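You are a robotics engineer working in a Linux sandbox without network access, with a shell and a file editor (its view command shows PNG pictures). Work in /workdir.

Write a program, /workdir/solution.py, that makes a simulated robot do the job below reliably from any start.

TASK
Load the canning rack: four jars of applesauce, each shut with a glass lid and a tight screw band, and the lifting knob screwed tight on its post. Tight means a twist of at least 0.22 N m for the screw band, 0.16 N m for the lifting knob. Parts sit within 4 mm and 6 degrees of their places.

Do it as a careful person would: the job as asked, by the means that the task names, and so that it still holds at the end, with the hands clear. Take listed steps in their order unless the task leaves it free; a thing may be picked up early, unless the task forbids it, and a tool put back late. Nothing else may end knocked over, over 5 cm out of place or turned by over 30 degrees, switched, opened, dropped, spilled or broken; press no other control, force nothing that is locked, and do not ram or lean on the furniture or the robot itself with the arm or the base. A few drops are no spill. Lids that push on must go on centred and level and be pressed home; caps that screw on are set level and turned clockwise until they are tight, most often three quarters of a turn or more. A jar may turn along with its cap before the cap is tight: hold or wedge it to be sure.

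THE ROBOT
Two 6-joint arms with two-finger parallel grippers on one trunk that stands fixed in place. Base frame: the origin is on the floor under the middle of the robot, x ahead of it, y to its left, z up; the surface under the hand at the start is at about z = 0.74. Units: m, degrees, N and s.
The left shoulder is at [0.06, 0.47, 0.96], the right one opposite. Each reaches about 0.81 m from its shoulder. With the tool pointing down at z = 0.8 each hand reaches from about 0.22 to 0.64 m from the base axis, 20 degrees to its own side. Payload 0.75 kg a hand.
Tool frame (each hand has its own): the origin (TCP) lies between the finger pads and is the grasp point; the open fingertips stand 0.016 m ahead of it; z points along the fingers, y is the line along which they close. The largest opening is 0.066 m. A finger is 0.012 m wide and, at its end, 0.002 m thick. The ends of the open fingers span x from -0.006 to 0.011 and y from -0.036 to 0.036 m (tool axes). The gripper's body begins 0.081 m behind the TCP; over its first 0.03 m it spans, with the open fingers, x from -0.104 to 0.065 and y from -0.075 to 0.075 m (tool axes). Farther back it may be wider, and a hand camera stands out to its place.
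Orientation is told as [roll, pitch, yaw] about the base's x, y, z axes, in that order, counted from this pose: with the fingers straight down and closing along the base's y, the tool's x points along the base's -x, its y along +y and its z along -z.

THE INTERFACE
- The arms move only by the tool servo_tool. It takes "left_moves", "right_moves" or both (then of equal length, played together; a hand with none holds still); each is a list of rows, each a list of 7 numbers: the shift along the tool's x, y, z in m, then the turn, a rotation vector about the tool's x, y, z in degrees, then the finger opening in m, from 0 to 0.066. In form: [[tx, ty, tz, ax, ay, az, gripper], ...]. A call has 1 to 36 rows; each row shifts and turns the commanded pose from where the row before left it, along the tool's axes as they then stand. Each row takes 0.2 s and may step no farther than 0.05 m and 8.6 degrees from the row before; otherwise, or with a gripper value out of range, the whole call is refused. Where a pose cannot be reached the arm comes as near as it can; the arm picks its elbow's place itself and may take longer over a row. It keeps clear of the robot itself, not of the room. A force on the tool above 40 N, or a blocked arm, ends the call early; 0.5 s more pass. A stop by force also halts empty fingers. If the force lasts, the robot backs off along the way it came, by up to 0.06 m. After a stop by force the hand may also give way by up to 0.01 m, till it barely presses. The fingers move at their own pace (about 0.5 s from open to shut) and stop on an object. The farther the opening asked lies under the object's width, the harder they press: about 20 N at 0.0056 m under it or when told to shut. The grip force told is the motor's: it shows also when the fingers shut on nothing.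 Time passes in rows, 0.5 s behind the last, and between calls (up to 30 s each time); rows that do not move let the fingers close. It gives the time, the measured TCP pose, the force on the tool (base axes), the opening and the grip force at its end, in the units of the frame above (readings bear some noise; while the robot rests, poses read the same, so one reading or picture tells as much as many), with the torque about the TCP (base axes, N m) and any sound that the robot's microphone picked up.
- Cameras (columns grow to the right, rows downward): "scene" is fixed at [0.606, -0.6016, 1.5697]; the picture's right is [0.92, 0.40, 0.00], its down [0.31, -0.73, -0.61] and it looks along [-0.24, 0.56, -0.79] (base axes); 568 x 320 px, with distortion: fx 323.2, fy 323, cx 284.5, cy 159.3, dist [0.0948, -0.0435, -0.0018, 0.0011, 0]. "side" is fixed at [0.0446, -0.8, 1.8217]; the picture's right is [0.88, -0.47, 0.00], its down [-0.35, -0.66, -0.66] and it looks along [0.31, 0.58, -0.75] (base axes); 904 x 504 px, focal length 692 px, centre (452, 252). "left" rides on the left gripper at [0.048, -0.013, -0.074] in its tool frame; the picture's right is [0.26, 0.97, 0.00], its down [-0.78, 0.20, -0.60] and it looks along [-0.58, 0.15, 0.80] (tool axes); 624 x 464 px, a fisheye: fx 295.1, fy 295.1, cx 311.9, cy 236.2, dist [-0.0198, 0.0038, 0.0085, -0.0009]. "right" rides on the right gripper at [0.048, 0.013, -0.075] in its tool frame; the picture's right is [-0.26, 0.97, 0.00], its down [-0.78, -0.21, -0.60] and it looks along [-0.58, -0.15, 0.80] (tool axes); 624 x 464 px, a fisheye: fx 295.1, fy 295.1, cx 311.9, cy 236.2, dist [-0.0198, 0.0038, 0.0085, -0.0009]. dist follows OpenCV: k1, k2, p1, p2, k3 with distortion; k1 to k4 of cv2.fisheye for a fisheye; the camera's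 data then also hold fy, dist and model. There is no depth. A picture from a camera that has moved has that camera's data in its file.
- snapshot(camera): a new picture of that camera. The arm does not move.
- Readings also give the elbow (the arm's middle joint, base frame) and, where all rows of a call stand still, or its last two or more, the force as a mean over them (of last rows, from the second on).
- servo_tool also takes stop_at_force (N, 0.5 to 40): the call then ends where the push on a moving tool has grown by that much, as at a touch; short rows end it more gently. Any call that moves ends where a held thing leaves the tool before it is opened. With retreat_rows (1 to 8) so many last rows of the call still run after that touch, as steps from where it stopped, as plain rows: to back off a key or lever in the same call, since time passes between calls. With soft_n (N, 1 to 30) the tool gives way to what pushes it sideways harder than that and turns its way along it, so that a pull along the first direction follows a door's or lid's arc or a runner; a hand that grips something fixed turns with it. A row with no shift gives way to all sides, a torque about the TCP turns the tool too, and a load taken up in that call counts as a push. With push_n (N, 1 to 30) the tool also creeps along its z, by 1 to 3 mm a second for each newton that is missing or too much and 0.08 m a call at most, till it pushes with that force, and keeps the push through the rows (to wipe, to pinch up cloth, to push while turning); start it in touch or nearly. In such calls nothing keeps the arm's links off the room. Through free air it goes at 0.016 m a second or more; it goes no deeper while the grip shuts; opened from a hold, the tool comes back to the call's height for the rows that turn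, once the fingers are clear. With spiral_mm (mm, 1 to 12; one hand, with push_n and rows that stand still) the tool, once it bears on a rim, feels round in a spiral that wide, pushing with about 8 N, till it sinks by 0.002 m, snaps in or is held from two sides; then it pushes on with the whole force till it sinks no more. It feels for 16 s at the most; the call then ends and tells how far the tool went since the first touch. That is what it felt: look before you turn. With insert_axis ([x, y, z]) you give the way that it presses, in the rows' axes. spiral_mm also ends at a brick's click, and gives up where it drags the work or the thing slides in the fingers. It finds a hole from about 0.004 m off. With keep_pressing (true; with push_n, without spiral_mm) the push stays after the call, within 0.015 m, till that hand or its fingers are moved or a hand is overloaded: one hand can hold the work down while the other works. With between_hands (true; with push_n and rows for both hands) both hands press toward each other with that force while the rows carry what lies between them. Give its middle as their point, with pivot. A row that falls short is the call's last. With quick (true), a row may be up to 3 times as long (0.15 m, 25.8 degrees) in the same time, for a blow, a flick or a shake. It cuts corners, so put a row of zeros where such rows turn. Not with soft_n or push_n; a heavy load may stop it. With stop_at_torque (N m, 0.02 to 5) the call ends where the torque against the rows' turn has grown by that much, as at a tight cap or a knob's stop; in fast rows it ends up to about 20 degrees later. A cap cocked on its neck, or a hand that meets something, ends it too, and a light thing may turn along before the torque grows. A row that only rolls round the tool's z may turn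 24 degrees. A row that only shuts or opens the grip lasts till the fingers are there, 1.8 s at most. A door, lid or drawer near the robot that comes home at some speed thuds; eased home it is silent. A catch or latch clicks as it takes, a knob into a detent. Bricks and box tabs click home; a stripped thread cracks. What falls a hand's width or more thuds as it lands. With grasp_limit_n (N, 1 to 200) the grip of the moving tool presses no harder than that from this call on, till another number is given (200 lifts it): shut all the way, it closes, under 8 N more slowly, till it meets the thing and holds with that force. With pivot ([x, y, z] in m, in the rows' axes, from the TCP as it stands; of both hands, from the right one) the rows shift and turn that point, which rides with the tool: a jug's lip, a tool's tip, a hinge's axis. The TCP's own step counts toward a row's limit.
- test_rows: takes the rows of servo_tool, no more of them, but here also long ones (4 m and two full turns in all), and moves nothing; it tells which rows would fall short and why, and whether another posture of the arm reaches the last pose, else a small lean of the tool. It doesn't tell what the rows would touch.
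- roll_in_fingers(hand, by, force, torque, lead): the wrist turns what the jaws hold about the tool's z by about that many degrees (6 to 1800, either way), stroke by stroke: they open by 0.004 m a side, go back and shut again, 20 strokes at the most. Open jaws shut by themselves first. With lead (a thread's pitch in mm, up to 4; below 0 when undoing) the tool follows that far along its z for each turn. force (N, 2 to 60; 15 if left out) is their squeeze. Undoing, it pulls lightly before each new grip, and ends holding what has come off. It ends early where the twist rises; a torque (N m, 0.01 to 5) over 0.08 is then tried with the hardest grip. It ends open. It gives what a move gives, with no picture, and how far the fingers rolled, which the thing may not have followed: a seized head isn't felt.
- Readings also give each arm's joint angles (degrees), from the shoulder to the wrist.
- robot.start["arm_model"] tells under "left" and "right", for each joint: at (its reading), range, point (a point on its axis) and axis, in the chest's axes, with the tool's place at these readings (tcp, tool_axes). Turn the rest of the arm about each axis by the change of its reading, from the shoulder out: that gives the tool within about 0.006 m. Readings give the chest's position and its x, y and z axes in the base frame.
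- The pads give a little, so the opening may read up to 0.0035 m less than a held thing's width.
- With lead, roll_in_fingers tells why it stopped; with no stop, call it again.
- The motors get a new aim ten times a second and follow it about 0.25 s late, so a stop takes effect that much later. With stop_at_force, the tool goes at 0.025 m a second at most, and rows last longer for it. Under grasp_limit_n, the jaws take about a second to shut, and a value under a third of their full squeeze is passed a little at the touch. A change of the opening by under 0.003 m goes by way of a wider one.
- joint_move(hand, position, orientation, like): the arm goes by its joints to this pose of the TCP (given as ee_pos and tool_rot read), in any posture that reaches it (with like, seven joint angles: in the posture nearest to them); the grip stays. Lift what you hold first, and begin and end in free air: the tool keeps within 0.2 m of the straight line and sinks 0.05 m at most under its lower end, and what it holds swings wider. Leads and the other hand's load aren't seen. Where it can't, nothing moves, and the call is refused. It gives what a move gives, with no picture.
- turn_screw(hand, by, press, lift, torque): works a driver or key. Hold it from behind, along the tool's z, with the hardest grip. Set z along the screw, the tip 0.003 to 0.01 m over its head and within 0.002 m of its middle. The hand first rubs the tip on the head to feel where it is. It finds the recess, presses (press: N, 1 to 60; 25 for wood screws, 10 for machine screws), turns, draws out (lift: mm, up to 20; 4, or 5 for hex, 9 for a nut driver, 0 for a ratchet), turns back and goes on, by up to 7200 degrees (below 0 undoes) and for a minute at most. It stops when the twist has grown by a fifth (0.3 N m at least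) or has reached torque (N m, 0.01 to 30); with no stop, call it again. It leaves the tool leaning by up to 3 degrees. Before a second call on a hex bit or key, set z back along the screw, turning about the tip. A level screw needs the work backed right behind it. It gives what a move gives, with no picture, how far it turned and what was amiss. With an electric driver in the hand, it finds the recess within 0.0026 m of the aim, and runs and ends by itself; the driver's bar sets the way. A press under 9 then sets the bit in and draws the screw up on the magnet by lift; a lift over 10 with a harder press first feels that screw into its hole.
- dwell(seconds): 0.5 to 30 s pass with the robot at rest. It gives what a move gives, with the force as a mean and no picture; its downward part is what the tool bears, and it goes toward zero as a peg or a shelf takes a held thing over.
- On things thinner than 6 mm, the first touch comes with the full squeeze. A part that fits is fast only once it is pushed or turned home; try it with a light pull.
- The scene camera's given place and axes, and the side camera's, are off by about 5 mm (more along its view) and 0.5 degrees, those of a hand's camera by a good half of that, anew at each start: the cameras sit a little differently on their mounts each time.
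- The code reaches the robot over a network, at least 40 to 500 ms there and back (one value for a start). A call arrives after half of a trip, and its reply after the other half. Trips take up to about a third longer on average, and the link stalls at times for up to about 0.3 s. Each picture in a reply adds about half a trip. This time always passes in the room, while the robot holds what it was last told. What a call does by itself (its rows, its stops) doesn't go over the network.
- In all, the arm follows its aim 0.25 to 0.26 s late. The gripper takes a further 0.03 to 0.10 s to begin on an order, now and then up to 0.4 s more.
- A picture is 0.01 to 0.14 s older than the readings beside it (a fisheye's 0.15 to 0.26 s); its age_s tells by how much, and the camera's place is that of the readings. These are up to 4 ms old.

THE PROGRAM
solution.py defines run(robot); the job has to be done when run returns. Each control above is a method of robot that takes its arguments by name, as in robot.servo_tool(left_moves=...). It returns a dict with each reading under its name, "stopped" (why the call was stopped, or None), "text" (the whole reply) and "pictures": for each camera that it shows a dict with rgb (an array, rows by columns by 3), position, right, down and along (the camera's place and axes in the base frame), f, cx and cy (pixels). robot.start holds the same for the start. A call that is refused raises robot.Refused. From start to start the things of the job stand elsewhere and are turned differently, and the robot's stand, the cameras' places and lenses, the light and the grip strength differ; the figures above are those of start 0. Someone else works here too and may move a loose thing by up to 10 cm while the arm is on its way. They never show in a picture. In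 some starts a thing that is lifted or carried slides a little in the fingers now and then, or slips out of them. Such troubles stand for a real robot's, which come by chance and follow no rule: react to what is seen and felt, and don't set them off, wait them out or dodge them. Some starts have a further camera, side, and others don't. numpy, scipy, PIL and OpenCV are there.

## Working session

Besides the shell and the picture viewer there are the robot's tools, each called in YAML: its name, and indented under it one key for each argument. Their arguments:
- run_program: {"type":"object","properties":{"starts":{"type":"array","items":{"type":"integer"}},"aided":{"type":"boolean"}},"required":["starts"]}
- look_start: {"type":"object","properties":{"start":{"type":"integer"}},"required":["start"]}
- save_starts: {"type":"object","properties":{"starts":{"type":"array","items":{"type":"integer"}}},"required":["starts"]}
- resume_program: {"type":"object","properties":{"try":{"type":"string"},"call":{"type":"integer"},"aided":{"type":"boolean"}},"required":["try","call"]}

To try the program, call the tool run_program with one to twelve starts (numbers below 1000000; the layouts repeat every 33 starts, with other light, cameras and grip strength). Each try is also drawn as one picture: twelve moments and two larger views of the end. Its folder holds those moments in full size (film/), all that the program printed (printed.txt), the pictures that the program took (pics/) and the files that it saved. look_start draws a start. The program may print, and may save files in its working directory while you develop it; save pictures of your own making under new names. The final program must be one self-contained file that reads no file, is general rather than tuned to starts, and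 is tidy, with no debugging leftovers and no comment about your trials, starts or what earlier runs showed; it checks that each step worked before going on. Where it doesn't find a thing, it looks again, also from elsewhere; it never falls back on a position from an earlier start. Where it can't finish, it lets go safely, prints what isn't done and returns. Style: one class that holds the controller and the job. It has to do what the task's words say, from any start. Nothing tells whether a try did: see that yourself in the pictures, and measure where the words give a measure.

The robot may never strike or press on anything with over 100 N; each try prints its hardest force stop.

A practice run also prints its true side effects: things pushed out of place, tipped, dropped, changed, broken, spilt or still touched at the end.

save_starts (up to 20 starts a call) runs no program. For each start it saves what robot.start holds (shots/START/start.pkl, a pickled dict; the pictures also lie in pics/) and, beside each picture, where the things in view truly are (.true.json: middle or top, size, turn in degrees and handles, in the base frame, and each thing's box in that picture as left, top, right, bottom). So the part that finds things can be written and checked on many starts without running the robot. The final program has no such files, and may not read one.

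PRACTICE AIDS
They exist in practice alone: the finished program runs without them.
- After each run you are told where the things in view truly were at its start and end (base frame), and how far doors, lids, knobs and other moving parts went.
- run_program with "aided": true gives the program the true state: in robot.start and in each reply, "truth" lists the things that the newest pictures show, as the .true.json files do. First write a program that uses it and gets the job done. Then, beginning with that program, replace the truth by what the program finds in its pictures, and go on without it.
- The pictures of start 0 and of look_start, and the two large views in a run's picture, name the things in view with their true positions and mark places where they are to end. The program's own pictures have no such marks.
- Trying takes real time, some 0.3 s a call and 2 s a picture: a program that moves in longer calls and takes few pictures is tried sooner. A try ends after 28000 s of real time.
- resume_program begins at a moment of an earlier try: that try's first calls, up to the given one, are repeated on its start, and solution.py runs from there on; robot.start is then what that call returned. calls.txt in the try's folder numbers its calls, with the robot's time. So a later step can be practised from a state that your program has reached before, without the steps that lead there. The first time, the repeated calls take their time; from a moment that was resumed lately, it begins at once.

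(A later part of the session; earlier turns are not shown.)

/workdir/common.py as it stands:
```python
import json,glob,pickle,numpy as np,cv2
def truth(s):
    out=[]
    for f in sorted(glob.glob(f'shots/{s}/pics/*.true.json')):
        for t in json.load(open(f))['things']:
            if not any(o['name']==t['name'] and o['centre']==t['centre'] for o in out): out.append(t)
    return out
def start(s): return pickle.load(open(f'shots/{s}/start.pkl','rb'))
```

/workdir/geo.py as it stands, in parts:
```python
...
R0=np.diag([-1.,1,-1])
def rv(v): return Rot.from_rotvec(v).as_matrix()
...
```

```bash
cd /workdir; cat >> geo.py <<'E'
def ik(h,p,R,L1=0.3059,L2=0.300,L3=0.1997):
    sg=1 if h=='left' else -1
    w=p-R[:,2]*L3-np.array([0.06,0.47*sg,0.9602])
    b=np.arctan2(w[1],w[0]); r=np.hypot(w[0],w[1]); d=np.hypot(r,w[2])
    e=np.pi-np.arccos(np.clip((L1*L1+L2*L2-d*d)/(2*L1*L2),-1,1))
    a=np.arctan2(w[2],r)+np.arccos(np.clip((L1*L1+d*d-L2*L2)/(2*L1*d),-1,1))
    Rf=rv([0,0,b])@rv([0,e-a,0])
    M=Rf.T@R[:,[2,1,0]]*[1,1,-1]
    q=Rot.from_matrix(M).as_euler('XYX')
    return np.degrees([b,np.pi/2-a,e,*q])
def rpose(r,h): return np.array(r[h+'_ee_pos']), Rot.from_euler('xyz',r[h+'_tool_rot'],degrees=True).as_matrix()@R0
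E
cat > an1.py <<'E'
from geo import *
import pickle, matplotlib
E
python3 -c "
from geo import *
import pickle
np.set_printoptions(suppress=True,linewidth=200,precision=2)
M,L=pickle.load(open('runs/006_start13/log.pkl','rb'))
for l in L[:91]:
    h=l['h']; p,R=rpose(l['r'],h); q=ik(h,p,R); qc=ik(h,l['p'],l['R'])
    print(l['tag'][:5].ljust(5),np.round((p-L[0]['p'])*1000,1),np.round((p-l['p'])*1000,1),(q-qc)[[0,1,2,4]],np.array(l['r'][h+'_contact_force']))
print(q,l['r'][h+'_joint angles'])
" | sed 's/  */ /g'
```

```text
jm [-2.8 -6.1 -6. ] [-2.8 -6.1 -6. ] [-0.25 0.1 1.05 0.27] [-5.8 -7.1 -0.3]
dwell [-2.4 -5.1 -6.4] [-2.4 -5.1 -6.4] [-0.21 0.23 0.89 0.15] [-5.6 -7.8 0.4]
dwell [-2.2 -4.6 -6.3] [-2.2 -4.6 -6.3] [-0.22 0.27 0.79 0.14] [-5.3 -6.9 1.2]
dwell [-1.9 -4.5 -6.2] [-1.9 -4.5 -6.2] [-0.2 0.27 0.77 0.09] [-4.9 -5.4 0.6]
zero [-1.8 -4.3 -6.2] [-1.8 -4.3 -6.2] [-0.2 0.32 0.69 0.13] [-5.7 -5.4 0.6]
zero [-1.8 -4.2 -6.2] [-1.8 -4.2 -6.2] [-0.22 0.28 0.76 0.02] [-4.5 -5.2 0.3]
zero [-1.8 -4. -6.2] [-1.8 -4. -6.2] [-0.2 0.31 0.7 0.05] [-4.1 -3.2 0.4]
ax2 [-1.9 -3.9 -5.5] [-1.9 -3.9 -9.5] [-0.19 0.62 0.81 -0.23] [-5.8 -7.8 -1.9]
ax2 [-2.1 -4.2 -3.6] [ -2.1 -4.2 -11.6] [-0.2 0.86 0.79 -0.18] [-4.9 -7. -1.6]
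ax2 [-2.8 -4.9 -3.2] [ -2.8 -4.9 -15.2] [-0.17 1.13 1.04 -0.34] [-5.5 -5.4 -1.5]
ax2 [-2.8 -5.2 -1.2] [ -2.8 -5.2 -17.2] [-0.17 1.34 1.07 -0.36] [-3.7 -3.9 -2.7]
ax2 [-3.6 -5.6 -0.4] [ -3.6 -5.6 -20.4] [-0.17 1.59 1.27 -0.46] [-2.5 -3. -3. ]
ax2 [-3.6 -5.8 2.2] [ -3.6 -5.8 -21.8] [-0.16 1.77 1.24 -0.39] [-1. -2.3 -3.7]
ax2 [-3. -5.1 5.3] [ -3. -5.1 -22.7] [-0.19 2.02 0.96 -0.3 ] [-2.1 -2.8 -3.5]
ax2 [-3.6 -5.8 6.1] [ -3.6 -5.8 -25.9] [-0.17 2.14 1.4 -0.63] [-1.4 -1.6 -3.5]
ax2 [-3.9 -5.6 9.5] [ -3.9 -5.6 -26.5] [-0.11 2.27 1.28 -0.43] [-1.1 -1.3 -4.7]
ax2 [-3.7 -4.9 12.2] [ -3.7 -4.9 -27.8] [-0.1 2.48 1.15 -0.46] [ 0. -1.7 -4.5]
ax2 [-3.3 -4. 12.7] [ -3.3 -4. -23.3] [-0.06 2.27 0.64 -0.01] [ 2.4 2.3 -1.8]
ax2 [-2. -2.8 12.7] [ -2. -2.8 -19.3] [-0.07 2.03 0.26 0.05] [5.1 5.7 0.3]
ax2 [-1.6 -2.1 10.6] [ -1.6 -2.1 -17.4] [-0.07 1.85 0.19 -0.06] [6.3 7.4 0.4]
ax2 [-1.4 -2.1 8.9] [ -1.4 -2.1 -15.1] [-0.05 1.62 0.14 0.01] [ 5. 5.2 -0.2]
ax2 [-1.7 -2.2 6. ] [ -1.7 -2.2 -14. ] [-0.03 1.42 0.28 -0.07] [5.7 5.4 1.1]
ax2 [-1.8 -2.5 3.8] [ -1.8 -2.5 -12.2] [-0.07 1.11 0.46 -0.16] [4.8 5.3 1.4]
ax2 [-1.6 -2.3 2. ] [ -1.6 -2.3 -10. ] [-0.09 0.9 0.41 -0.11] [4.4 4.6 2.3]
ax2 [-1.3 -1.8 1.1] [-1.3 -1.8 -6.9] [-0.05 0.68 0.17 0.14] [3.5 3.1 2.2]
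ax2 [-0.5 -1.1 0. ] [-0.5 -1.1 -4. ] [-0.08 0.47 -0.03 0.2 ] [2.5 3.6 2. ]
ax2 [ 0. -0.4 -1.5] [ 0. -0.4 -1.5] [-0.07 0.29 -0.21 0.27] [0.7 2. 3. ]
ax2 [-0.1 -0.5 -1.8] [-0.1 -0.5 -1.8] [-0.06 0.28 -0.13 0.2 ] [1.1 1.6 3.4]
ax2 [-0.5 -0.7 -2.1] [-0.5 -0.7 -2.1] [-0.05 0.21 0.05 0.09] [0.9 0.6 2.3]
dwell [-0.8 -1.3 -3.2] [-0.8 -1.3 -3.2] [-0.07 0.25 0.2 0.04] [-0.8 -0.1 2.4]
dwell [-0.8 -1.5 -4.2] [-0.8 -1.5 -4.2] [-0.09 0.39 0.15 0.09] [-1. -1. 1.1]
ax0 [-0.9 -1.6 -5.4] [-2.9 -1.6 -5.4] [ 0.11 0.22 0.7 -0.21] [-4.7 -5.5 0.5]
ax0 [ 0.1 -2.6 -6.7] [-3.9 -2.6 -6.7] [ 0.08 0.16 1.06 -0.31] [-7.1 -8.3 -1.2]
ax0 [ 2.3 -1.9 -7. ] [-3.7 -1.9 -7. ] [ 0.15 0.26 0.94 -0.35] [-7.9 -8.6 -1. ]
ax0 [ 4.1 -1.9 -6.7] [-3.9 -1.9 -6.7] [ 0.16 0.21 0.97 -0.33] [-6.7 -8.2 -1.3]
ax0 [ 6.1 -2.1 -6.6] [-3.9 -2.1 -6.6] [ 0.15 0.16 1.03 -0.34] [-8. -8.9 -0.1]
ax0 [ 8.6 -1.4 -6.4] [-3.4 -1.4 -6.4] [ 0.16 0.32 0.7 -0.17] [-8. -9.6 -0.3]
ax0 [10.2 -1.1 -7. ] [-3.8 -1.1 -7. ] [ 0.21 0.35 0.77 -0.27] [-8.5 -9. -1.5]
ax0 [12.5 -1.4 -6.5] [-3.5 -1.4 -6.5] [ 0.16 0.31 0.74 -0.2 ] [-8.3 -8.6 -0.4]
ax0 [13.6 -0.9 -6.7] [-4.4 -0.9 -6.7] [ 0.27 0.37 0.67 -0.05] [-8.3 -8.7 -1.3]
ax0 [16.1 -1.5 -6.9] [-3.9 -1.5 -6.9] [ 0.16 0.3 0.83 -0.22] [-8.3 -8.4 -0.9]
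ax0 [16.3 -1.5 -7. ] [-1.7 -1.5 -7. ] [-0.02 0.63 0.25 0.04] [0.7 1.2 1.8]
ax0 [15.3 -2.4 -9.1] [-0.7 -2.4 -9.1] [-0.14 0.94 0.12 0.07] [4.2 3.9 2.6]
ax0 [ 13.9 -3.6 -11.9] [ -0.1 -3.6 -11.9] [-0.28 1.24 0.15 0.03] [5.1 4.7 0.4]
ax0 [ 10.9 -3.3 -14.1] [ -1.1 -3.3 -14.1] [-0.16 1.44 0.22 -0.03] [5.3 5.7 1.1]
ax0 [ 9.4 -3.8 -16. ] [ -0.6 -3.8 -16. ] [-0.27 1.73 0.1 0.01] [ 6.2 6.8 -0.1]
ax0 [ 7.2 -3.9 -18. ] [ -0.8 -3.9 -18. ] [-0.23 1.98 0.05 0.02] [6.1 7.2 0.7]
ax0 [ 4.9 -3.9 -20.1] [ -1.1 -3.9 -20.1] [-0.22 2.29 -0.08 0.12] [ 7.5 6.9 -0.4]
ax0 [ 2.6 -4.2 -22.2] [ -1.4 -4.2 -22.2] [-0.22 2.46 0.05 -0.04] [ 8.2 8. -2.3]
ax0 [ 0.4 -3.6 -23.5] [ -1.6 -3.6 -23.5] [-0.14 2.78 -0.25 0.16] [ 9.3 8. -1.4]
ax0 [ -1.9 -3.8 -23.8] [ -1.9 -3.8 -23.8] [-0.13 2.83 -0.27 0.27] [ 8.9 9.3 -1.6]
ax0 [ -2.1 -3.9 -23.8] [ -2.1 -3.9 -23.8] [-0.12 2.79 -0.19 0.23] [ 9.8 9.1 -1.2]
ax0 [ -2.2 -3.9 -23.7] [ -2.2 -3.9 -23.7] [-0.11 2.77 -0.17 0.23] [ 7.3 8.5 -1. ]
dwell [ -2.9 -4.1 -23.4] [ -2.9 -4.1 -23.4] [-0.1 2.57 0.13 0.06] [ 6.7 6.7 -1. ]
dwell [ -3. -3.9 -22.9] [ -3. -3.9 -22.9] [-0.05 2.5 0.15 0.04] [ 6.1 6.4 -1.8]
ax1 [ -3. -3.8 -22.7] [ -3. -5.8 -22.7] [-0.19 2.2 0.66 -0.16] [ 0.8 0.9 -2.3]
ax1 [ -3.4 -1.8 -21.2] [ -3.4 -5.8 -21.2] [-0.18 1.87 0.93 -0.32] [-2.4 -3.4 -4.1]
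ax1 [ -3.1 0. -19. ] [ -3.1 -6. -19. ] [-0.18 1.56 1.02 -0.32] [-2.8 -4.9 -2.5]
ax1 [ -2.4 3. -15.5] [ -2.4 -5. -15.5] [-0.18 1.2 0.96 -0.39] [-5.1 -4.9 -2. ]
ax1 [ -1.5 4.8 -13. ] [ -1.5 -5.2 -13. ] [-0.27 0.9 0.98 -0.4 ] [-5.5 -5.8 -1.7]
ax1 [ -1.6 6.8 -10.8] [ -1.6 -5.2 -10.8] [-0.25 0.63 1.03 -0.31] [-5.6 -7.7 -1.2]
ax1 [-1.6 9.8 -7. ] [-1.6 -4.2 -7. ] [-0.2 0.27 0.91 -0.19] [-6.9 -8.6 -0.9]
ax1 [-1.7 11.8 -6.9] [-1.7 -4.2 -6.9] [-0.16 0.19 1.02 -0.3 ] [-7.4 -8.8 -0.8]
ax1 [-1.8 13.8 -7.2] [-1.8 -4.2 -7.2] [-0.15 0.19 1.09 -0.36] [-7.2 -8.6 -0.7]
ax1 [-1.5 16.1 -7.1] [-1.5 -3.9 -7.1] [-0.18 0.21 1.02 -0.39] [-7.5 -8.9 -0.4]
ax1 [-1.5 16.3 -7.2] [-1.5 -1.7 -7.2] [-0.02 0.59 0.36 -0.11] [0.1 0.5 1.8]
ax1 [-1.6 16.2 -7.5] [-1.6 0.2 -7.5] [ 0.12 0.91 -0.16 0.09] [2.6 4.2 2. ]
ax1 [ -2.7 14.2 -10.6] [ -2.7 0.2 -10.6] [ 0.23 1.22 -0.1 0.08] [3.6 4.9 1.2]
ax1 [ -3.3 11.8 -13.9] [ -3.3 -0.2 -13.9] [ 0.24 1.61 -0.13 0.15] [5. 7.3 0. ]
ax1 [ -3.8 9. -17.5] [ -3.8 -1. -17.5] [ 0.22 1.87 0.13 -0.09] [ 5.4 7.5 -0.6]
ax1 [ -4. 5.8 -20.9] [ -4. -2.2 -20.9] [ 0.17 2.16 0.31 -0.2 ] [ 7.4 8.7 -0.3]
ax1 [ -4.5 3.9 -23.6] [ -4.5 -2.1 -23.6] [ 0.21 2.51 0.23 -0.19] [ 7.1 8.9 -1.1]
ax1 [ -3.8 1.3 -24.7] [ -3.8 -2.7 -24.7] [ 0.1 2.8 -0.05 0.08] [ 8.7 9.3 -1.3]
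ax1 [ -3.6 -0.4 -24.6] [ -3.6 -2.4 -24.6] [ 0.11 2.87 -0.19 0.15] [ 7.8 9.8 -1.3]
ax1 [ -4.6 -2.4 -23.6] [ -4.6 -2.4 -23.6] [ 0.2 2.67 -0. 0.17] [ 8.1 9.6 -1.6]
ax1 [ -4.6 -2.5 -23.6] [ -4.6 -2.5 -23.6] [0.19 2.65 0.03 0.15] [ 8.7 9.1 -1.7]
ax1 [ -4.6 -2.6 -23.5] [ -4.6 -2.6 -23.5] [0.18 2.63 0.05 0.16] [ 6.7 9.5 -2.2]
dwell [ -4.4 -3.1 -23.3] [ -4.4 -3.1 -23.3] [0.13 2.57 0.12 0.14] [ 6.4 6.9 -1.6]
dwell [ -4.4 -3.3 -22.6] [ -4.4 -3.3 -22.6] [ 0.12 2.38 0.31 -0. ] [ 5. 4.9 -1.6]
up [-4.5 -3.8 22.2] [ -4.5 -3.8 -27.8] [ 0.07 2.47 1.17 -0.39] [-0.2 -0.9 -4. ]
zero [-4.2 -3.5 23.6] [ -4.2 -3.5 -26.4] [ 0.07 2.49 0.86 -0.09] [-0.9 -0.5 -4.1]
zero [-3.4 -3.3 24.9] [ -3.4 -3.3 -25.1] [ 0.03 2.36 0.83 -0.21] [-0.2 0.8 -3.1]
down [-1.2 -0.6 0. ] [-1.2 -0.6 0. ] [ 0.05 -0.05 0.1 0.24] [2.3 0.5 3.4]
zero [-1.5 -0.7 -1. ] [-1.5 -0.7 -1. ] [ 0.07 -0.05 0.28 0.05] [0.3 0.5 2.6]
zero [-2. -1.2 -1.8] [-2. -1.2 -1.8] [ 0.07 -0.04 0.43 0.03] [0.5 0.3 2.6]
up [-4.8 -4.7 20.4] [ -4.8 -4.7 -29.6] [ 0.06 2.43 1.6 -0.7 ] [-0.2 -0.3 -4.3]
zero [-4.5 -4.4 21.2] [ -4.5 -4.4 -28.8] [ 0.06 2.48 1.35 -0.5 ] [-0.5 -0.5 -4.3]
zero [-4.1 -3.9 22.7] [ -4.1 -3.9 -27.3] [ 0.04 2.38 1.23 -0.49] [ 0.5 0.1 -3.8]
down [-1. -0.1 -0.4] [-1. -0.1 -0.4] [ 0.07 0.08 -0.05 0.26] [1.7 2.2 3.1]
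zero [-1.1 -0.2 -0.8] [-1.1 -0.2 -0.8] [0.07 0.07 0.03 0.18] [2.1 1.6 2.6]
zero [-1.4 -0.8 -1.6] [-1.4 -0.8 -1.6] [0.05 0.09 0.16 0.17] [0.6 0.1 2.1]
[48.23 47.04 60.54 0.03 72.85 48.32] [48.2, 35.9, 0.0, 71.6, 0.1, 73.0, 48.2]
```

```bash
cd /workdir
python3 -c "
from common import *
for s in (0,5,7,13,20,31):
    m=start(s)['arm_model']['left']; P=np.array(m['point']); print(P[1],np.linalg.norm(P[3]-P[1]),np.linalg.norm(P[5]-P[3]),np.linalg.norm(np.array(m['tcp'])-P[5]),start(s)['chest position'])
"
cat > solution.py <<'E'
import numpy as np, pickle, time, os
from scipy.spatial.transform import Rotation as Rot
R0=np.diag([-1.,1,-1])
def rv(v): return Rot.from_rotvec(v).as_matrix()
def run(robot):
    log=[]; rng=np.random.default_rng(int(robot.start['left_ee_pos'][0]*1e4))
    for h,sg in (('right',-1),('left',1)):
        o='left' if h=='right' else 'right'
        robot.joint_move(hand=o,position=[0.33,-sg*0.45,1.0],orientation=[0,0,0])
        p=np.array([0.35,sg*0.25,0.97]); R=R0.copy()
        r=robot.joint_move(hand=h,position=p.tolist(),orientation=[0,0,0])
        def rec(tag,r): log.append(dict(h=h,tag=tag,p=p.copy(),R=R.copy(),r={k:v for k,v in r.items() if k not in('truth','text')}))
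        def mv(p1,R1,tag):
            nonlocal p,R
            w=Rot.from_matrix(R.T@R1).as_rotvec(); n=int(max(2,np.ceil(np.linalg.norm(p1-p)/0.025),np.ceil(np.degrees(np.linalg.norm(w))/7)))
            d=(p1-p)/n; rows=[]
            for i in range(n):
                rows.append([*map(float,R.T@d),*map(float,np.degrees(w/n)),0.066]); R=R@rv(w/n); p=p+d
            r=robot.servo_tool(**{h+'_moves':rows+[[0,0,0,0,0,0,0.066]]}); rec(tag,r)
        for i in range(25):
            while True:
                b=-sg*rng.uniform(0.2,1.05); d=rng.uniform(0.3,0.59); t=rng.choice([0,0,1])*rng.uniform(0,0.9); yaw=rng.uniform(-.8,.8)
                R1=rv([0,0,b+yaw*0.5])@rv([0,-t,0])@R0@rv([0,0,yaw*(t==0)])
                p1=np.array([0.06+d*np.cos(b),sg*0.47+d*np.sin(b),0])+0.2*R1[:,2]; p1[2]=0.93 if p1[1]>-0.2 else 0.95
                if p1[0]<0.62 and p1[0]>0.25 and np.hypot(d,p1[2]-0.2*R1[2,2]-0.96)<0.585: break
            mv(p1,R1,'big')
            pic=robot.snapshot(camera=h)['pictures'][h]; log[-1]['pic']=pic
            for k in range(3):
                p2=p1+np.array([*(rng.uniform(-1,1,2)*0.03),rng.uniform(-0.01,0.03)]); R2=rv(rng.uniform(-.08,.08,3))@R1
                w=p2-0.2*R2[:,2]-[0.06,sg*0.47,0.96]
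                if np.linalg.norm(w)<0.6: mv(p2,R2,'small')
    pickle.dump((robot.start['truth'],log),open('log.pkl','wb'))
E
```

```text
[0.06 0.47 0.  ] 0.30586026221135687 0.29998463293975575 0.19971534743228925 [0.0, -0.0, 0.9602]
[0.06 0.47 0.  ] 0.30589151671793713 0.3000214825641658 0.19971361996619058 [-0.0001, -0.0, 0.9602]
[0.06 0.47 0.  ] 0.3058761841006913 0.3000275987305167 0.1997202293209178 [-0.0001, -0.0001, 0.9602]
[0.06 0.47 0.  ] 0.30581066037664545 0.30004189707439194 0.19971702481260828 [-0.0001, 0.0, 0.9599]
[0.06 0.47 0.  ] 0.30580322104255214 0.30000866654148506 0.19972165631197836 [0.0, -0.0001, 0.96]
[0.06 0.47 0.  ] 0.3058791427998973 0.29990140046355235 0.19981774195501262 [0.0001, -0.0003, 0.9599]
```

run_program:
  starts: [2,40,119]
  aided: true

```text
start 2: the program ran to its end; ended at 382 s after 254 calls; force stops 0; side effects: none; picture: runs/007_start2/film.png
truly, at the start (base frame, m): canning rack middle [0.523, -0.024, 0.798], turned -86.0 degrees; preserving jar middle [0.436, 0.146, 0.774], turned 70.0 degrees; glass lid middle [0.323, -0.235, 0.754], turned 134.0 degrees; preserving jar middle [0.345, 0.229, 0.774], turned 63.0 degrees; glass lid middle [0.441, -0.243, 0.754], turned -91.0 degrees; preserving jar middle [0.346, 0.084, 0.774], turned -63.0 degrees; glass lid middle [0.503, -0.223, 0.754], turned 90.0 degrees; preserving jar middle [0.53, 0.161, 0.774], turned -168.0 degrees; glass lid middle [0.605, -0.27, 0.751], turned 84.0 degrees; screw band middle [0.304, -0.096, 0.75], turned 155.0 degrees; screw band middle [0.431, -0.338, 0.75], turned 151.0 degrees; screw band middle [0.303, -0.346, 0.75], turned 153.0 degrees; screw band middle [0.698, -0.291, 0.75], turned -24.0 degrees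; lifting knob middle [0.298, -0.011, 0.757], turned 109.0 degrees; lid board middle [0.464, -0.223, 0.744], turned 90.0 degrees; gear head middle [0.398, -0.435, 0.766], turned -90.0 degrees
truly, at the end (base frame, m): canning rack middle [0.523, -0.024, 0.798], turned -86.0 degrees; preserving jar middle [0.436, 0.146, 0.774], turned 70.0 degrees; glass lid middle [0.323, -0.235, 0.754], turned 134.0 degrees; preserving jar middle [0.345, 0.229, 0.774], turned 63.0 degrees; glass lid middle [0.441, -0.243, 0.754], turned -91.0 degrees; preserving jar middle [0.346, 0.084, 0.774], turned -63.0 degrees; glass lid middle [0.503, -0.223, 0.754], turned 90.0 degrees; preserving jar middle [0.53, 0.161, 0.774], turned -168.0 degrees; glass lid middle [0.605, -0.27, 0.751], turned 84.0 degrees; screw band middle [0.304, -0.096, 0.75], turned 155.0 degrees; screw band middle [0.431, -0.338, 0.75], turned 151.0 degrees; screw band middle [0.303, -0.346, 0.75], turned 153.0 degrees; screw band middle [0.698, -0.291, 0.75], turned -24.0 degrees; lifting knob middle [0.298, -0.011, 0.757], turned 109.0 degrees; gear head middle [0.398, -0.435, 0.766], turned -90.0 degrees; mashing paddle middle [0.355, -0.518, 0.757], turned 110.0 degrees

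start 40: the program ran to its end; ended at 341 s after 253 calls; force stops 0; side effects: none; picture: runs/007_start40/film.png
truly, at the start (base frame, m): canning rack middle [0.606, -0.051, 0.798], turned -89.0 degrees; preserving jar middle [0.578, 0.127, 0.774], turned 82.0 degrees; glass lid middle [0.371, -0.284, 0.746], turned -122.0 degrees; preserving jar middle [0.455, 0.204, 0.774], turned 66.0 degrees; glass lid middle [0.604, -0.23, 0.754], turned 160.0 degrees; preserving jar middle [0.706, 0.206, 0.774], turned -59.0 degrees; glass lid middle [0.423, -0.049, 0.746], turned 145.0 degrees; preserving jar middle [0.59, 0.212, 0.774], turned -108.0 degrees; glass lid middle [0.713, -0.238, 0.753], turned -166.0 degrees; screw band middle [0.386, -0.426, 0.75], turned 162.0 degrees; screw band middle [0.489, -0.336, 0.75], turned -38.0 degrees; screw band middle [0.581, -0.334, 0.75], turned 76.0 degrees; screw band middle [0.685, -0.346, 0.75], turned 35.0 degrees; lifting knob middle [0.454, 0.105, 0.757], turned -96.0 degrees; gear head middle [0.498, -0.435, 0.766], turned -90.0 degrees; motor unit middle [0.608, -0.43, 0.8], turned -90.0 degrees
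truly, at the end (base frame, m): canning rack middle [0.606, -0.051, 0.798], turned -89.0 degrees; preserving jar middle [0.578, 0.127, 0.774], turned 82.0 degrees; glass lid middle [0.371, -0.284, 0.746], turned -122.0 degrees; preserving jar middle [0.455, 0.204, 0.774], turned 66.0 degrees; glass lid middle [0.604, -0.23, 0.754], turned 160.0 degrees; preserving jar middle [0.706, 0.206, 0.774], turned -59.0 degrees; glass lid middle [0.423, -0.049, 0.746], turned 145.0 degrees; preserving jar middle [0.59, 0.212, 0.774], turned -108.0 degrees; glass lid middle [0.713, -0.238, 0.753], turned -166.0 degrees; screw band middle [0.386, -0.426, 0.75], turned 162.0 degrees; screw band middle [0.489, -0.336, 0.75], turned -38.0 degrees; screw band middle [0.581, -0.334, 0.75], turned 76.0 degrees; screw band middle [0.685, -0.346, 0.75], turned 35.0 degrees; lifting knob middle [0.454, 0.105, 0.757], turned -96.0 degrees; mashing paddle middle [0.455, -0.518, 0.757], turned 110.0 degrees; gear head middle [0.498, -0.435, 0.766], turned -90.0 degrees

start 119: the program ran to its end; ended at 327 s after 252 calls; force stops 0; side effects: none; picture: runs/007_start119/film.png
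truly, at the start (base frame, m): canning rack middle [0.471, 0.059, 0.798], turned -90.0 degrees; preserving jar middle [0.432, 0.304, 0.774], turned 76.0 degrees; glass lid middle [0.271, -0.057, 0.746], turned -152.0 degrees; preserving jar middle [0.323, 0.301, 0.774], turned 5.0 degrees; glass lid middle [0.426, -0.14, 0.754], turned -175.0 degrees; preserving jar middle [0.516, 0.255, 0.774], turned -178.0 degrees; glass lid middle [0.497, -0.117, 0.754], turned 90.0 degrees; preserving jar middle [0.578, 0.334, 0.774], turned -180.0 degrees; glass lid middle [0.32, 0.093, 0.746], turned 7.0 degrees; screw band middle [0.285, -0.214, 0.75], turned -120.0 degrees; screw band middle [0.399, -0.224, 0.75], turned 102.0 degrees; screw band middle [0.493, -0.233, 0.75], turned 147.0 degrees; screw band middle [0.716, -0.246, 0.75], turned -56.0 degrees; lifting knob middle [0.419, 0.207, 0.757], turned 148.0 degrees; lid board middle [0.458, -0.117, 0.744], turned 90.0 degrees; gear head middle [0.398, -0.335, 0.766], turned -90.0 degrees
truly, at the end (base frame, m): canning rack middle [0.471, 0.059, 0.798], turned -90.0 degrees; preserving jar middle [0.432, 0.304, 0.774], turned 76.0 degrees; glass lid middle [0.271, -0.057, 0.746], turned -152.0 degrees; preserving jar middle [0.323, 0.301, 0.774], turned 5.0 degrees; glass lid middle [0.426, -0.14, 0.754], turned -175.0 degrees; preserving jar middle [0.516, 0.255, 0.774], turned -178.0 degrees; glass lid middle [0.497, -0.117, 0.754], turned 90.0 degrees; preserving jar middle [0.578, 0.334, 0.774], turned -180.0 degrees; glass lid middle [0.32, 0.093, 0.746], turned 7.0 degrees; screw band middle [0.285, -0.214, 0.75], turned -120.0 degrees; screw band middle [0.399, -0.224, 0.75], turned 102.0 degrees;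 screw band middle [0.493, -0.233, 0.75], turned 147.0 degrees; screw band middle [0.716, -0.246, 0.75], turned -56.0 degrees; lifting knob middle [0.419, 0.207, 0.757], turned 148.0 degrees; leaflet middle [0.744, 0.113, 0.873], turned -95.0 degrees; mashing paddle middle [0.355, -0.418, 0.757], turned 110.0 degrees
```

```bash
cd /workdir
cat > an1.py <<'E'
from geo import *
import pickle
np.set_printoptions(suppress=True,linewidth=200,precision=3)
def ik2(h,p,R):
    q=ik(h,p,R); return q
def levers(h,p,R,q):
    b,a,e=np.radians(q[:3]); r1=0.3059*np.sin(a); r2=0.3*np.sin(a+e)
    t=R[:,2]@[np.cos(b),np.sin(b),0]*0.2
    return r1,r2,t
for s in (2,40,119):
  T,L=pickle.load(open(f'runs/007_start{s}/log.pkl','rb'))
  for h in ('right','left'):
    D=[];prev=None
    for l in L:
        if l['h']!=h: continue
        p,R=rpose(l['r'],h); q=ik(h,p,R); qc=ik(h,l['p'],l['R'])
        if prev is not None and l['tag']=='small': D.append((q-qc,q-prev,levers(h,p,R,q),q))
        prev=q
    E,dq,F,Q=map(np.array,zip(*D))
    print(s,h,len(E))
    for j in range(6):
        o=[]
        for sg in (1,-1):
            m=(dq[:,j]*sg>0.5)&(abs(E[:,j])<6)
            A={1:np.c_[np.ones(len(E)),F[:,0]*0.55+F.sum(1)*0.45*0+ (F[:,1]*0.3+F[:,2]*.1)],2:np.c_[np.ones(len(E)),F[:,1]+0.4*F[:,2]],4:np.c_[np.ones(len(E)),F[:,2]]}.get(j,np.ones((len(E),1)))
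            if m.sum()<4: continue
            x=np.linalg.lstsq(A[m],E[m,j],rcond=None)[0]; o.append(f'{sg:+d} n={m.sum()} {x} sd={np.std(A[m]@x-E[m,j]):.2f}')
        print('  J',j+1,*o)
E
python3 an1.py
```

```text
2 right 75
  J 1 +1 n=26 [-0.185] sd=0.13 -1 n=35 [0.117] sd=0.16
  J 2 +1 n=30 [-0.092  1.23 ] sd=0.25 -1 n=29 [0.788 8.687] sd=0.22
  J 3 +1 n=36 [-1.644  5.315] sd=0.34 -1 n=33 [-1.671  9.018] sd=0.41
  J 4 +1 n=33 [-0.151] sd=0.46 -1 n=29 [0.164] sd=0.48
  J 5 +1 n=36 [-0.183  0.157] sd=0.29 -1 n=34 [ 0.367 -0.387] sd=0.27
  J 6 +1 n=37 [-0.216] sd=0.49 -1 n=33 [0.195] sd=0.52
2 left 75
  J 1 +1 n=33 [-0.208] sd=0.17 -1 n=28 [0.113] sd=0.15
  J 2 +1 n=27 [-1.075  6.567] sd=0.25 -1 n=31 [0.804 9.977] sd=0.18
  J 3 +1 n=33 [-1.958  5.802] sd=0.32 -1 n=35 [ 1.189 -1.286] sd=0.48
  J 4 +1 n=31 [0.027] sd=0.28 -1 n=35 [0.276] sd=0.30
  J 5 +1 n=38 [-0.158 -0.484] sd=0.29 -1 n=31 [0.382 0.025] sd=0.28
  J 6 +1 n=33 [-0.345] sd=0.36 -1 n=34 [0.077] sd=0.39
40 right 75
  J 1 +1 n=32 [-0.236] sd=0.11 -1 n=32 [0.071] sd=0.09
  J 2 +1 n=32 [-0.159  3.013] sd=0.23 -1 n=29 [1.038 8.019] sd=0.19
  J 3 +1 n=27 [-0.963  2.956] sd=0.31 -1 n=38 [-1.392  7.106] sd=0.34
  J 4 +1 n=33 [-0.107] sd=0.16 -1 n=35 [0.251] sd=0.17
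  J 5 +1 n=40 [-0.282  1.124] sd=0.27 -1 n=29 [0.204 0.352] sd=0.24
  J 6 +1 n=34 [-0.26] sd=0.24 -1 n=36 [0.032] sd=0.18
40 left 74
  J 1 +1 n=26 [1.153] sd=1.59 -1 n=31 [1.7] sd=1.51
  J 2 +1 n=26 [-3.406 24.401] sd=1.63 -1 n=24 [-1.209 23.513] sd=0.99
  J 3 +1 n=17 [ 15.958 -60.68 ] sd=1.98 -1 n=28 [ 17.9  -62.85] sd=2.44
  J 4 +1 n=29 [-0.563] sd=1.12 -1 n=28 [-0.64] sd=1.68
  J 5 +1 n=26 [-0.125 12.064] sd=1.51 -1 n=13 [0.637 2.756] sd=2.32
  J 6 +1 n=22 [1.031] sd=2.18 -1 n=17 [0.84] sd=1.83
119 right 74
  J 1 +1 n=31 [-0.285] sd=0.14 -1 n=29 [0.039] sd=0.13
  J 2 +1 n=31 [0.049 1.572] sd=0.25 -1 n=25 [ 0.585 10.649] sd=0.22
  J 3 +1 n=34 [ 0.66 -2.27] sd=0.35 -1 n=34 [ 2.558 -5.648] sd=0.45
  J 4 +1 n=28 [-0.086] sd=0.22 -1 n=34 [0.348] sd=0.36
  J 5 +1 n=33 [-0.425  2.44 ] sd=0.26 -1 n=30 [0.19  0.135] sd=0.26
  J 6 +1 n=34 [-0.573] sd=0.37 -1 n=31 [-0.087] sd=0.32
119 left 74
  J 1 +1 n=30 [-0.177] sd=0.12 -1 n=30 [0.22] sd=0.11
  J 2 +1 n=25 [-0.563  4.111] sd=0.26 -1 n=29 [0.883 8.292] sd=0.12
  J 3 +1 n=31 [ 0.66  -2.901] sd=0.21 -1 n=36 [0.429 1.779] sd=0.40
  J 4 +1 n=34 [-0.324] sd=0.33 -1 n=32 [0.007] sd=0.36
  J 5 +1 n=37 [-0.145 -0.09 ] sd=0.28 -1 n=33 [0.285 0.827] sd=0.24
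  J 6 +1 n=38 [-0.195] sd=0.32 -1 n=29 [0.275] sd=0.34
```

```bash
cd /workdir
cat > lib0.py <<'E'
import numpy as np, pickle, time, os, sys
from scipy.spatial.transform import Rotation as Rot
np.set_printoptions(suppress=True,linewidth=200,precision=4)
R0=np.diag([-1.,1,-1]); L1,L2,L3=0.3059,0.300,0.1997
Z=np.array([0,0,1.])
def rv(v): return Rot.from_rotvec(v).as_matrix()
def logm(R): return Rot.from_matrix(R).as_rotvec()
def shoulder(h): return np.array([0.06,0.47 if h=='left' else -0.47,0.9602])
def ik(h,p,R):
    w=p-R[:,2]*L3-shoulder(h)
    b=np.arctan2(w[1],w[0]); r=np.hypot(w[0],w[1]); d=np.hypot(r,w[2])
    e=np.pi-np.arccos(np.clip((L1*L1+L2*L2-d*d)/(2*L1*L2),-1,1))
    a=np.arctan2(w[2],r)+np.arccos(np.clip((L1*L1+d*d-L2*L2)/(2*L1*d),-1,1))
    M=(rv([0,0,b])@rv([0,e-a,0])).T@R[:,[2,1,0]]*[1,1,-1]
    return np.degrees([b,np.pi/2-a,e,*Rot.from_matrix(M).as_euler('XYX')])
def fk(h,q):
    b,a,e=np.radians(q[:3]); Rf=rv([0,0,b])@rv([0,e+a-np.pi/2,0])
    w=shoulder(h)+rv([0,0,b])@np.array([np.sin(a),0,np.cos(a)])*L1+Rf[:,0]*L2
    R=((Rf@Rot.from_euler('XYX',q[3:],degrees=True).as_matrix())*[1,1,-1])[:,[2,1,0]]
    return w+R[:,2]*L3,R
def lag(q):
    b,a,e=np.radians(q[:3]); F=0.55*L1*np.sin(a)+0.3*L2*np.sin(a+e)
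    lo=np.array([-.18,2*F,-.1,-.17,-.28,-.18]); hi=np.array([.18,.8+9*F,.95,.17,.28,.18])
    return (lo+hi)/2,(hi-lo)/2
def down(yaw=0,tilt=0,az=None):
    az=yaw if az is None else az
    return rv([0,0,np.radians(az)])@rv([0,-np.radians(tilt),0])@rv([0,0,np.radians(yaw-az)])@R0
class X:
    def __init__(s,robot):
        s.robot=robot; s.r=robot.start; s.log=[]; s.T=robot.start.get('truth')
        s.cmd={};s.bias={};s.play={};s.grip={}
        for h in('left','right'):
            s.sync(h); s.grip[h]=0.066 if s.r[h+'_finger_force']<2 else 0.0
    def sync(s,h):
        q=s.q(h); s.cmd[h]=fk(h,q-lag(q)[0]); s.bias[h]=np.zeros(6); s.play[h]=np.zeros(6)
    def pose(s,h): return np.array(s.r[h+'_ee_pos']), Rot.from_euler('xyz',s.r[h+'_tool_rot'],degrees=True).as_matrix()@R0
    def q(s,h): return ik(h,*s.pose(h))
    def call(s,name,**k):
        r=getattr(s.robot,name)(**k); s.r=r
        if r.get('truth'): s.T=r['truth']
        s.log.append(dict(kind=name,args=k,r=r))
        if r['stopped']: print('  STOP',r['stopped'])
        return r
    def snap(s,c,tag=''):
        r=s.robot.snapshot(camera=c); s.log.append(dict(kind='snap',cam=c,tag=tag,pic=r['pictures'][c],r=s.r,truth=r.get('truth')))
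        if r.get('truth'): s.T=r['truth']
        return r['pictures'][c]
    def thing(s,name,near):
        c=[t for t in s.T if t['name']==name]
        return min(c,key=lambda t:np.linalg.norm(np.array(t['centre'])[:len(near)]-near)) if c else None
    def at(s,name,near): return np.array(s.thing(name,near)['centre'])
    def row(s,h,p,R):
        p0,Rc=s.cmd[h]; s.cmd[h]=(p,R)
        return [*map(float,Rc.T@(p-p0)),*map(float,np.degrees(logm(Rc.T@R))),float(s.grip[h])]
    def rows(s,h,p,R):
        p0,Rc=s.cmd[h]; w=logm(Rc.T@R); n=int(max(1,np.ceil(np.linalg.norm(p-p0)/.049),np.ceil(np.degrees(np.linalg.norm(w))/8.5)))
        return [s.row(h,p0+(p-p0)*(i+1)/n,Rc@rv(w*(i+1)/n)) for i in range(n)]
    def send(s,h,rows,**k):
        for i in range(0,len(rows),36):
            r=s.call('servo_tool',**{h+'_moves':rows[i:i+36]},**k)
            if r['stopped']: s.sync(h); break
        return r
    def move(s,h,p1,R1=None,step=0.02,turn=6,learn=True,hold=1,relax=False,**k):
        p0,Ra=s.pose(h); p1=np.array(p1,float); R1=Ra if R1 is None else R1; w=logm(Ra.T@R1)
        n=int(max(1,np.ceil(np.linalg.norm(p1-p0)/step),np.ceil(np.degrees(np.linalg.norm(w))/turn)))
        u=[(i+1)/n for i in range(n)]
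        if n>1 or np.linalg.norm(p1-p0)>0.004: u=u[:-1]+[1-.4/n,1-.12/n,1]
        qp=s.q(h); rows=[]; run=np.zeros(6)
        for t in u:
            q=ik(h,p0+(p1-p0)*t,Ra@rv(w*t)); dq=q-qp; qp=q
            run=np.where(run*dq>0,run+dq,dq)
            s.play[h]=np.clip(s.play[h]+dq/0.06,-1,1); mid,half=lag(q)
            rows+=s.rows(h,*fk(h,q-mid-s.bias[h]+s.play[h]*half))
        rows+=[[0,0,0,0,0,0,s.grip[h]]]*hold
        r=s.send(h,rows,**k)
        if learn and not r['stopped']:
            s.bias[h]+=(s.q(h)-q)*np.where(abs(run)>0.15,0.8,0.5)
        return r
    def goto(s,h,p,R=None,tol=0.001,n=4,**k):
        R=s.pose(h)[1] if R is None else R; es=[]
        for i in range(n):
            s.move(h,p,R,**k); e=s.pose(h)[0]-p; es.append(round(np.linalg.norm(e)*1000,1))
            if np.linalg.norm(e)<tol: break
        s.log.append(dict(kind='goto',es=es))
        return es
    def jaw(s,h,w,**k):
        s.grip[h]=w; return s.call('servo_tool',**{h+'_moves':[[0,0,0,0,0,0,w]]*2},**k)
    def show(s,h,tag,*things):
        r=s.r; print(tag,r[h+'_ee_pos'],r[h+'_tool_rot'],'F',r[h+'_contact_force'],'T',r[h+'_wrist_torque'][2],'w',r[h+'_grip_width'],r[h+'_finger_force'],*[(t['centre'],t['yaw'],t['tilt']) if t else None for t in (s.thing(n,s.pose(h)[0]) for n in things)])
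    def extra(s):
        print('   |',' ; '.join(l for l in s.r['text'].split('\n') if not l.startswith(('left_','right_','chest','time')) and 'joints allow' not in l))
    def save(s): pickle.dump(s.log,open('log.pkl','wb'))
def run(robot):
    x=X(robot)
    try: main(x)
    finally: x.save()
E
cat > exp1.py <<'E'
def main(x):
    h='left'; J='preserving jar'
    x.move('right',[0.3,-0.35,1.0],down())
    rack=x.at('canning rack',[.5,0]); ry=np.radians(x.thing('canning rack',[.5,0])['yaw']+90)
    well=rack+rv([0,0,ry])@[-0.047,0.047,0]
    j=x.at(J,[0.457,0.274]); R=down(-30)
    print(x.goto(h,[j[0],j[1],0.87],R)); x.snap(h,'jar'); print(x.goto(h,[j[0],j[1],0.835],R)); x.snap(h,'jar')
    print(x.goto(h,[j[0],j[1],0.792],R,step=0.01)); x.snap(h,'jar'); x.show(h,'pre',J)
    x.jaw(h,0,grasp_limit_n=20); x.show(h,'shut',J)
    x.move(h,[j[0],j[1],0.86],R); x.show(h,'lift',J); x.snap(h,'jarheld')
    R=down(45-90)
    print(x.goto(h,[well[0],well[1],0.86],R)); x.snap(h,'jarheld'); x.snap('side'); x.show(h,'over',J)
    off=x.at(J,well[:2])-x.pose(h)[0]
    print(x.goto(h,[well[0]-off[0],well[1]-off[1],0.83],R)); x.show(h,'over',J); x.snap(h,'jarheld')
    for z in (0.82,0.81,0.80,0.79,0.78):
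        x.move(h,[well[0]-off[0],well[1]-off[1],z],R,step=0.005,learn=False); x.show(h,f'z{z}',J,'canning rack')
    x.jaw(h,0.066); x.show(h,'open',J)
    p=x.pose(h)[0]; x.move(h,p+0.07*Z,R); x.snap(h,'jarin'); x.show(h,'up',J)
    j=x.at(J,well[:2])
    Ld='glass lid'; l=x.at(Ld,[0.299,0.029])
    x.move(h,[p[0],p[1],0.9],R); R=down(-60); x.move(h,[l[0],l[1],0.9],R)
    print(x.goto(h,[l[0],l[1],0.80],R)); x.snap(h,'lid'); print(x.goto(h,[l[0],l[1],0.76],R,step=0.01)); x.snap(h,'lid'); x.show(h,'pre',Ld)
    x.jaw(h,0,grasp_limit_n=15); x.show(h,'shut',Ld)
    x.move(h,[l[0],l[1],0.9],R); x.show(h,'lift',Ld); x.snap(h,'lidheld'); x.snap('side')
E
cat lib0.py exp1.py > solution.py; python3 -c "
from solution import *
for h in('left','right'):
    p=np.array([.4,.1,.8]);R=down(20,30,-40); q=ik(h,p,R); print(q,fk(h,q)[0],abs(fk(h,q)[1]-R).max())
print(down(0,30)[:,2])"
```

```text
[-49.2499  40.617   96.3972  19.3028  14.0716 -86.7927] [0.4 0.1 0.8] 3.3306690738754696e-16
[ 67.4365  88.9368   0.     -28.929   99.5477  44.6963] [0.3689 0.0252 0.7985] 4.440892098500626e-16
[ 0.5    0.    -0.866]
```

run_program:
  starts: [27]
  aided: true

```text
start 27: the program ran to its end; ended at 69 s after 47 calls; force stops 0; side effects: can lid is still touched; picture: runs/008_start27/film.png
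truly, at the start (base frame, m): canning rack middle [0.498, 0.116, 0.798], turned -91.0 degrees; preserving jar middle [0.457, 0.274, 0.774], turned 108.0 degrees; glass lid middle [0.396, -0.154, 0.746], turned -106.0 degrees; preserving jar middle [0.321, 0.336, 0.774], turned 108.0 degrees; glass lid middle [0.299, 0.029, 0.746], turned 55.0 degrees; preserving jar middle [0.428, 0.365, 0.774], turned 24.0 degrees; glass lid middle [0.657, -0.254, 0.746], turned -9.0 degrees; preserving jar middle [0.574, 0.313, 0.774], turned 171.0 degrees; glass lid middle [0.39, -0.072, 0.754], turned 22.0 degrees; screw band middle [0.3, -0.209, 0.75], turned 83.0 degrees; screw band middle [0.296, 0.144, 0.75], turned 72.0 degrees; screw band middle [0.48, -0.17, 0.75], turned 95.0 degrees; screw band middle [0.616, -0.182, 0.75], turned 90.0 degrees; lifting knob middle [0.313, 0.227, 0.757], turned -158.0 degrees; gear head middle [0.398, -0.285, 0.766], turned -90.0 degrees; motor unit middle [0.508, -0.28, 0.8], turned -90.0 degrees
truly, at the end (base frame, m): canning rack middle [0.499, 0.115, 0.798], turned -91.0 degrees; preserving jar middle [0.454, 0.163, 0.779], turned 92.0 degrees; glass lid middle [0.396, -0.154, 0.746], turned -106.0 degrees; preserving jar middle [0.321, 0.336, 0.774], turned 108.0 degrees; glass lid middle [0.294, 0.028, 0.884], turned 53.0 degrees; preserving jar middle [0.428, 0.365, 0.774], turned 24.0 degrees; glass lid middle [0.657, -0.254, 0.746], turned -9.0 degrees; preserving jar middle [0.574, 0.313, 0.774], turned 171.0 degrees; glass lid middle [0.39, -0.072, 0.754], turned 22.0 degrees; screw band middle [0.3, -0.209, 0.75], turned 83.0 degrees; screw band middle [0.296, 0.144, 0.75], turned 72.0 degrees; screw band middle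 [0.48, -0.17, 0.75], turned 95.0 degrees; screw band middle [0.616, -0.182, 0.75], turned 90.0 degrees; lifting knob middle [0.313, 0.227, 0.757], turned -158.0 degrees; lid board middle [0.458, -0.067, 0.744], turned 90.0 degrees; mashing paddle middle [0.355, -0.368, 0.757], turned 110.0 degrees
[np.float64(1.8), np.float64(2.4), np.float64(1.6), np.float64(2.1)]
[np.float64(2.2), np.float64(0.5)]
[np.float64(2.1), np.float64(1.4), np.float64(1.5), np.float64(1.4)]
pre [0.4568, 0.2747, 0.7908] [-0.1, 0.0, -29.8] F [-0.4, 0.4, -3.6] T -0.01 w 0.0658 0.1 ([0.457, 0.274, 0.774], 108.0, 0)
shut [0.4574, 0.2746, 0.7917] [0.0, -0.1, -29.5] F [0.5, -0.1, 0.1] T 0.03 w 0.0551 20.0 ([0.456, 0.272, 0.774], 108.0, 0)
lift [0.4558, 0.2731, 0.8568] [0.0, 0.2, -29.9] F [-0.9, -0.2, -7.4] T 0.0 w 0.0551 19.7 ([0.455, 0.27, 0.839], 107.0, 0)
[np.float64(2.6), np.float64(0.8)]
over [0.4524, 0.1633, 0.8599] [0.2, -0.3, -45.1] F [1.0, -1.2, 1.8] T -0.01 w 0.0551 19.6 ([0.451, 0.159, 0.842], 92.0, 1)
[np.float64(0.9)]
over [0.4528, 0.1677, 0.8293] [-0.3, 0.1, -45.1] F [1.1, -0.8, 1.2] T 0.01 w 0.0551 20.1 ([0.451, 0.164, 0.811], 92.0, 0)
z0.82 [0.453, 0.1697, 0.8199] [0.3, 0.1, -44.8] F [1.6, -2.0, 0.5] T 0.03 w 0.0551 20.1 ([0.451, 0.166, 0.802], 93.0, 1) ([0.498, 0.116, 0.798], -91.0, 0)
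z0.81 [0.4523, 0.1685, 0.8093] [0.1, 0.0, -44.7] F [0.5, -0.4, 1.8] T -0.01 w 0.0551 19.9 ([0.451, 0.165, 0.791], 93.0, 1) ([0.498, 0.116, 0.798], -91.0, 0)
z0.8 [0.4528, 0.1684, 0.8005] [0.0, 0.1, -44.6] F [-2.4, 1.9, 1.4] T 0.02 w 0.0551 20.2 ([0.451, 0.165, 0.783], 93.0, 1) ([0.498, 0.116, 0.798], -91.0, 0)
z0.79 [0.4542, 0.1672, 0.797] [-0.2, -0.5, -44.7] F [-1.1, 1.2, 13.2] T -0.02 w 0.0551 20.2 ([0.452, 0.164, 0.779], 93.0, 0) ([0.498, 0.116, 0.798], -91.0, 0)
z0.78 [0.4559, 0.1662, 0.7958] [0.5, -1.2, -44.9] F [-4.6, 4.8, 20.4] T 0.02 w 0.0552 20.0 ([0.454, 0.163, 0.779], 92.0, 0) ([0.499, 0.115, 0.798], -91.0, 0)
open [0.4538, 0.1677, 0.7815] [0.5, -0.1, -45.1] F [1.0, -0.5, 6.7] T 0.02 w 0.0657 0.1 ([0.454, 0.163, 0.779], 92.0, 0)
up [0.4547, 0.1677, 0.8518] [0.3, -0.1, -45.0] F [-0.5, -0.1, -4.7] T 0.01 w 0.0658 0.0 ([0.454, 0.163, 0.779], 92.0, 0)
[np.float64(1.7), np.float64(1.1), np.float64(1.6), np.float64(0.5)]
[np.float64(1.5), np.float64(1.1), np.float64(1.3), np.float64(1.2)]
pre [0.299, 0.028, 0.7606] [0.1, -0.2, -59.9] F [1.7, -2.9, -3.4] T 0.03 w 0.0658 0.0 ([0.299, 0.029, 0.746], 55.0, 0)
shut [0.3001, 0.0272, 0.7621] [-0.2, -0.6, -59.9] F [1.3, -3.7, -0.1] T -0.02 w 0.0468 13.2 ([0.294, 0.027, 0.747], 53.0, 0)
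lift [0.3003, 0.0292, 0.899] [0.1, 0.0, -60.0] F [0.2, 1.2, -5.0] T -0.05 w 0.0468 13.6 ([0.294, 0.028, 0.884], 53.0, 1)
```

```bash
cd /workdir; tail -2 runs/008_start27/calls.txt; cat > exp2.py <<'E'
def main(x):
    h='left'; J='preserving jar'; Ld='glass lid'; B='screw band'
    x.snap('side')
    j=np.array([0.454,0.163]); R=down(-45)
    x.move(h,[j[0],j[1],0.9],R); x.goto(h,[j[0],j[1],0.86],R); x.snap(h,'lidheld'); x.show(h,'over',Ld,J)
    off=x.at(Ld,j)-x.pose(h)[0]
    print(x.goto(h,[j[0]-off[0],j[1]-off[1],0.84],R,tol=0.0008)); x.show(h,'over',Ld,J); x.snap(h,'lidheld')
    for z in (0.834,0.83,0.826,0.822,0.818):
        x.move(h,[j[0]-off[0],j[1]-off[1],z],R,step=0.005,learn=False); x.show(h,f'z{z}',Ld,J)
    x.move(h,x.pose(h)[0]+0.001*Z,R,learn=False)
    x.jaw(h,0.062); x.show(h,'open',Ld,J)
    p=x.pose(h)[0]; x.move(h,p+0.06*Z,R); x.snap(h,'lidon'); x.show(h,'up',Ld,J)
    x.jaw(h,0.066)
    b=x.at(B,[0.296,0.144]); R=down(-50)
    x.move(h,[p[0],p[1],0.9],R); x.move(h,[b[0],b[1],0.9],R)
    x.goto(h,[b[0],b[1],0.80],R); x.snap(h,'band'); b+=[0.004,0.001,0]; x.goto(h,[b[0],b[1],0.762],R,step=0.01); x.snap(h,'band'); x.show(h,'pre',B)
    x.jaw(h,0,grasp_limit_n=20); x.show(h,'shut',B)
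    x.move(h,[b[0],b[1],0.9],R); x.show(h,'lift',B); x.snap(h,'bandheld')
    j=x.at(J,j)[:2]; R=down(-10)
    x.move(h,[j[0],j[1],0.9],R); x.goto(h,[j[0],j[1],0.86],R); x.snap(h,'bandheld'); x.show(h,'over',B,J)
    off=x.at(B,j)-x.pose(h)[0]
    print(x.goto(h,[j[0]-off[0],j[1]-off[1],0.845],R,tol=0.0008)); x.show(h,'over',B,J); x.snap(h,'bandheld')
    for z in (0.839,0.835,0.831,0.827,0.823):
        x.move(h,[j[0]-off[0],j[1]-off[1],z],R,step=0.005,learn=False); x.show(h,f'z{z}',B,J)
    x.snap(h,'bandon')
E
cat lib0.py exp2.py > solution.py
```

```text
46 68.8 s snapshot
47 69.2 s snapshot
```

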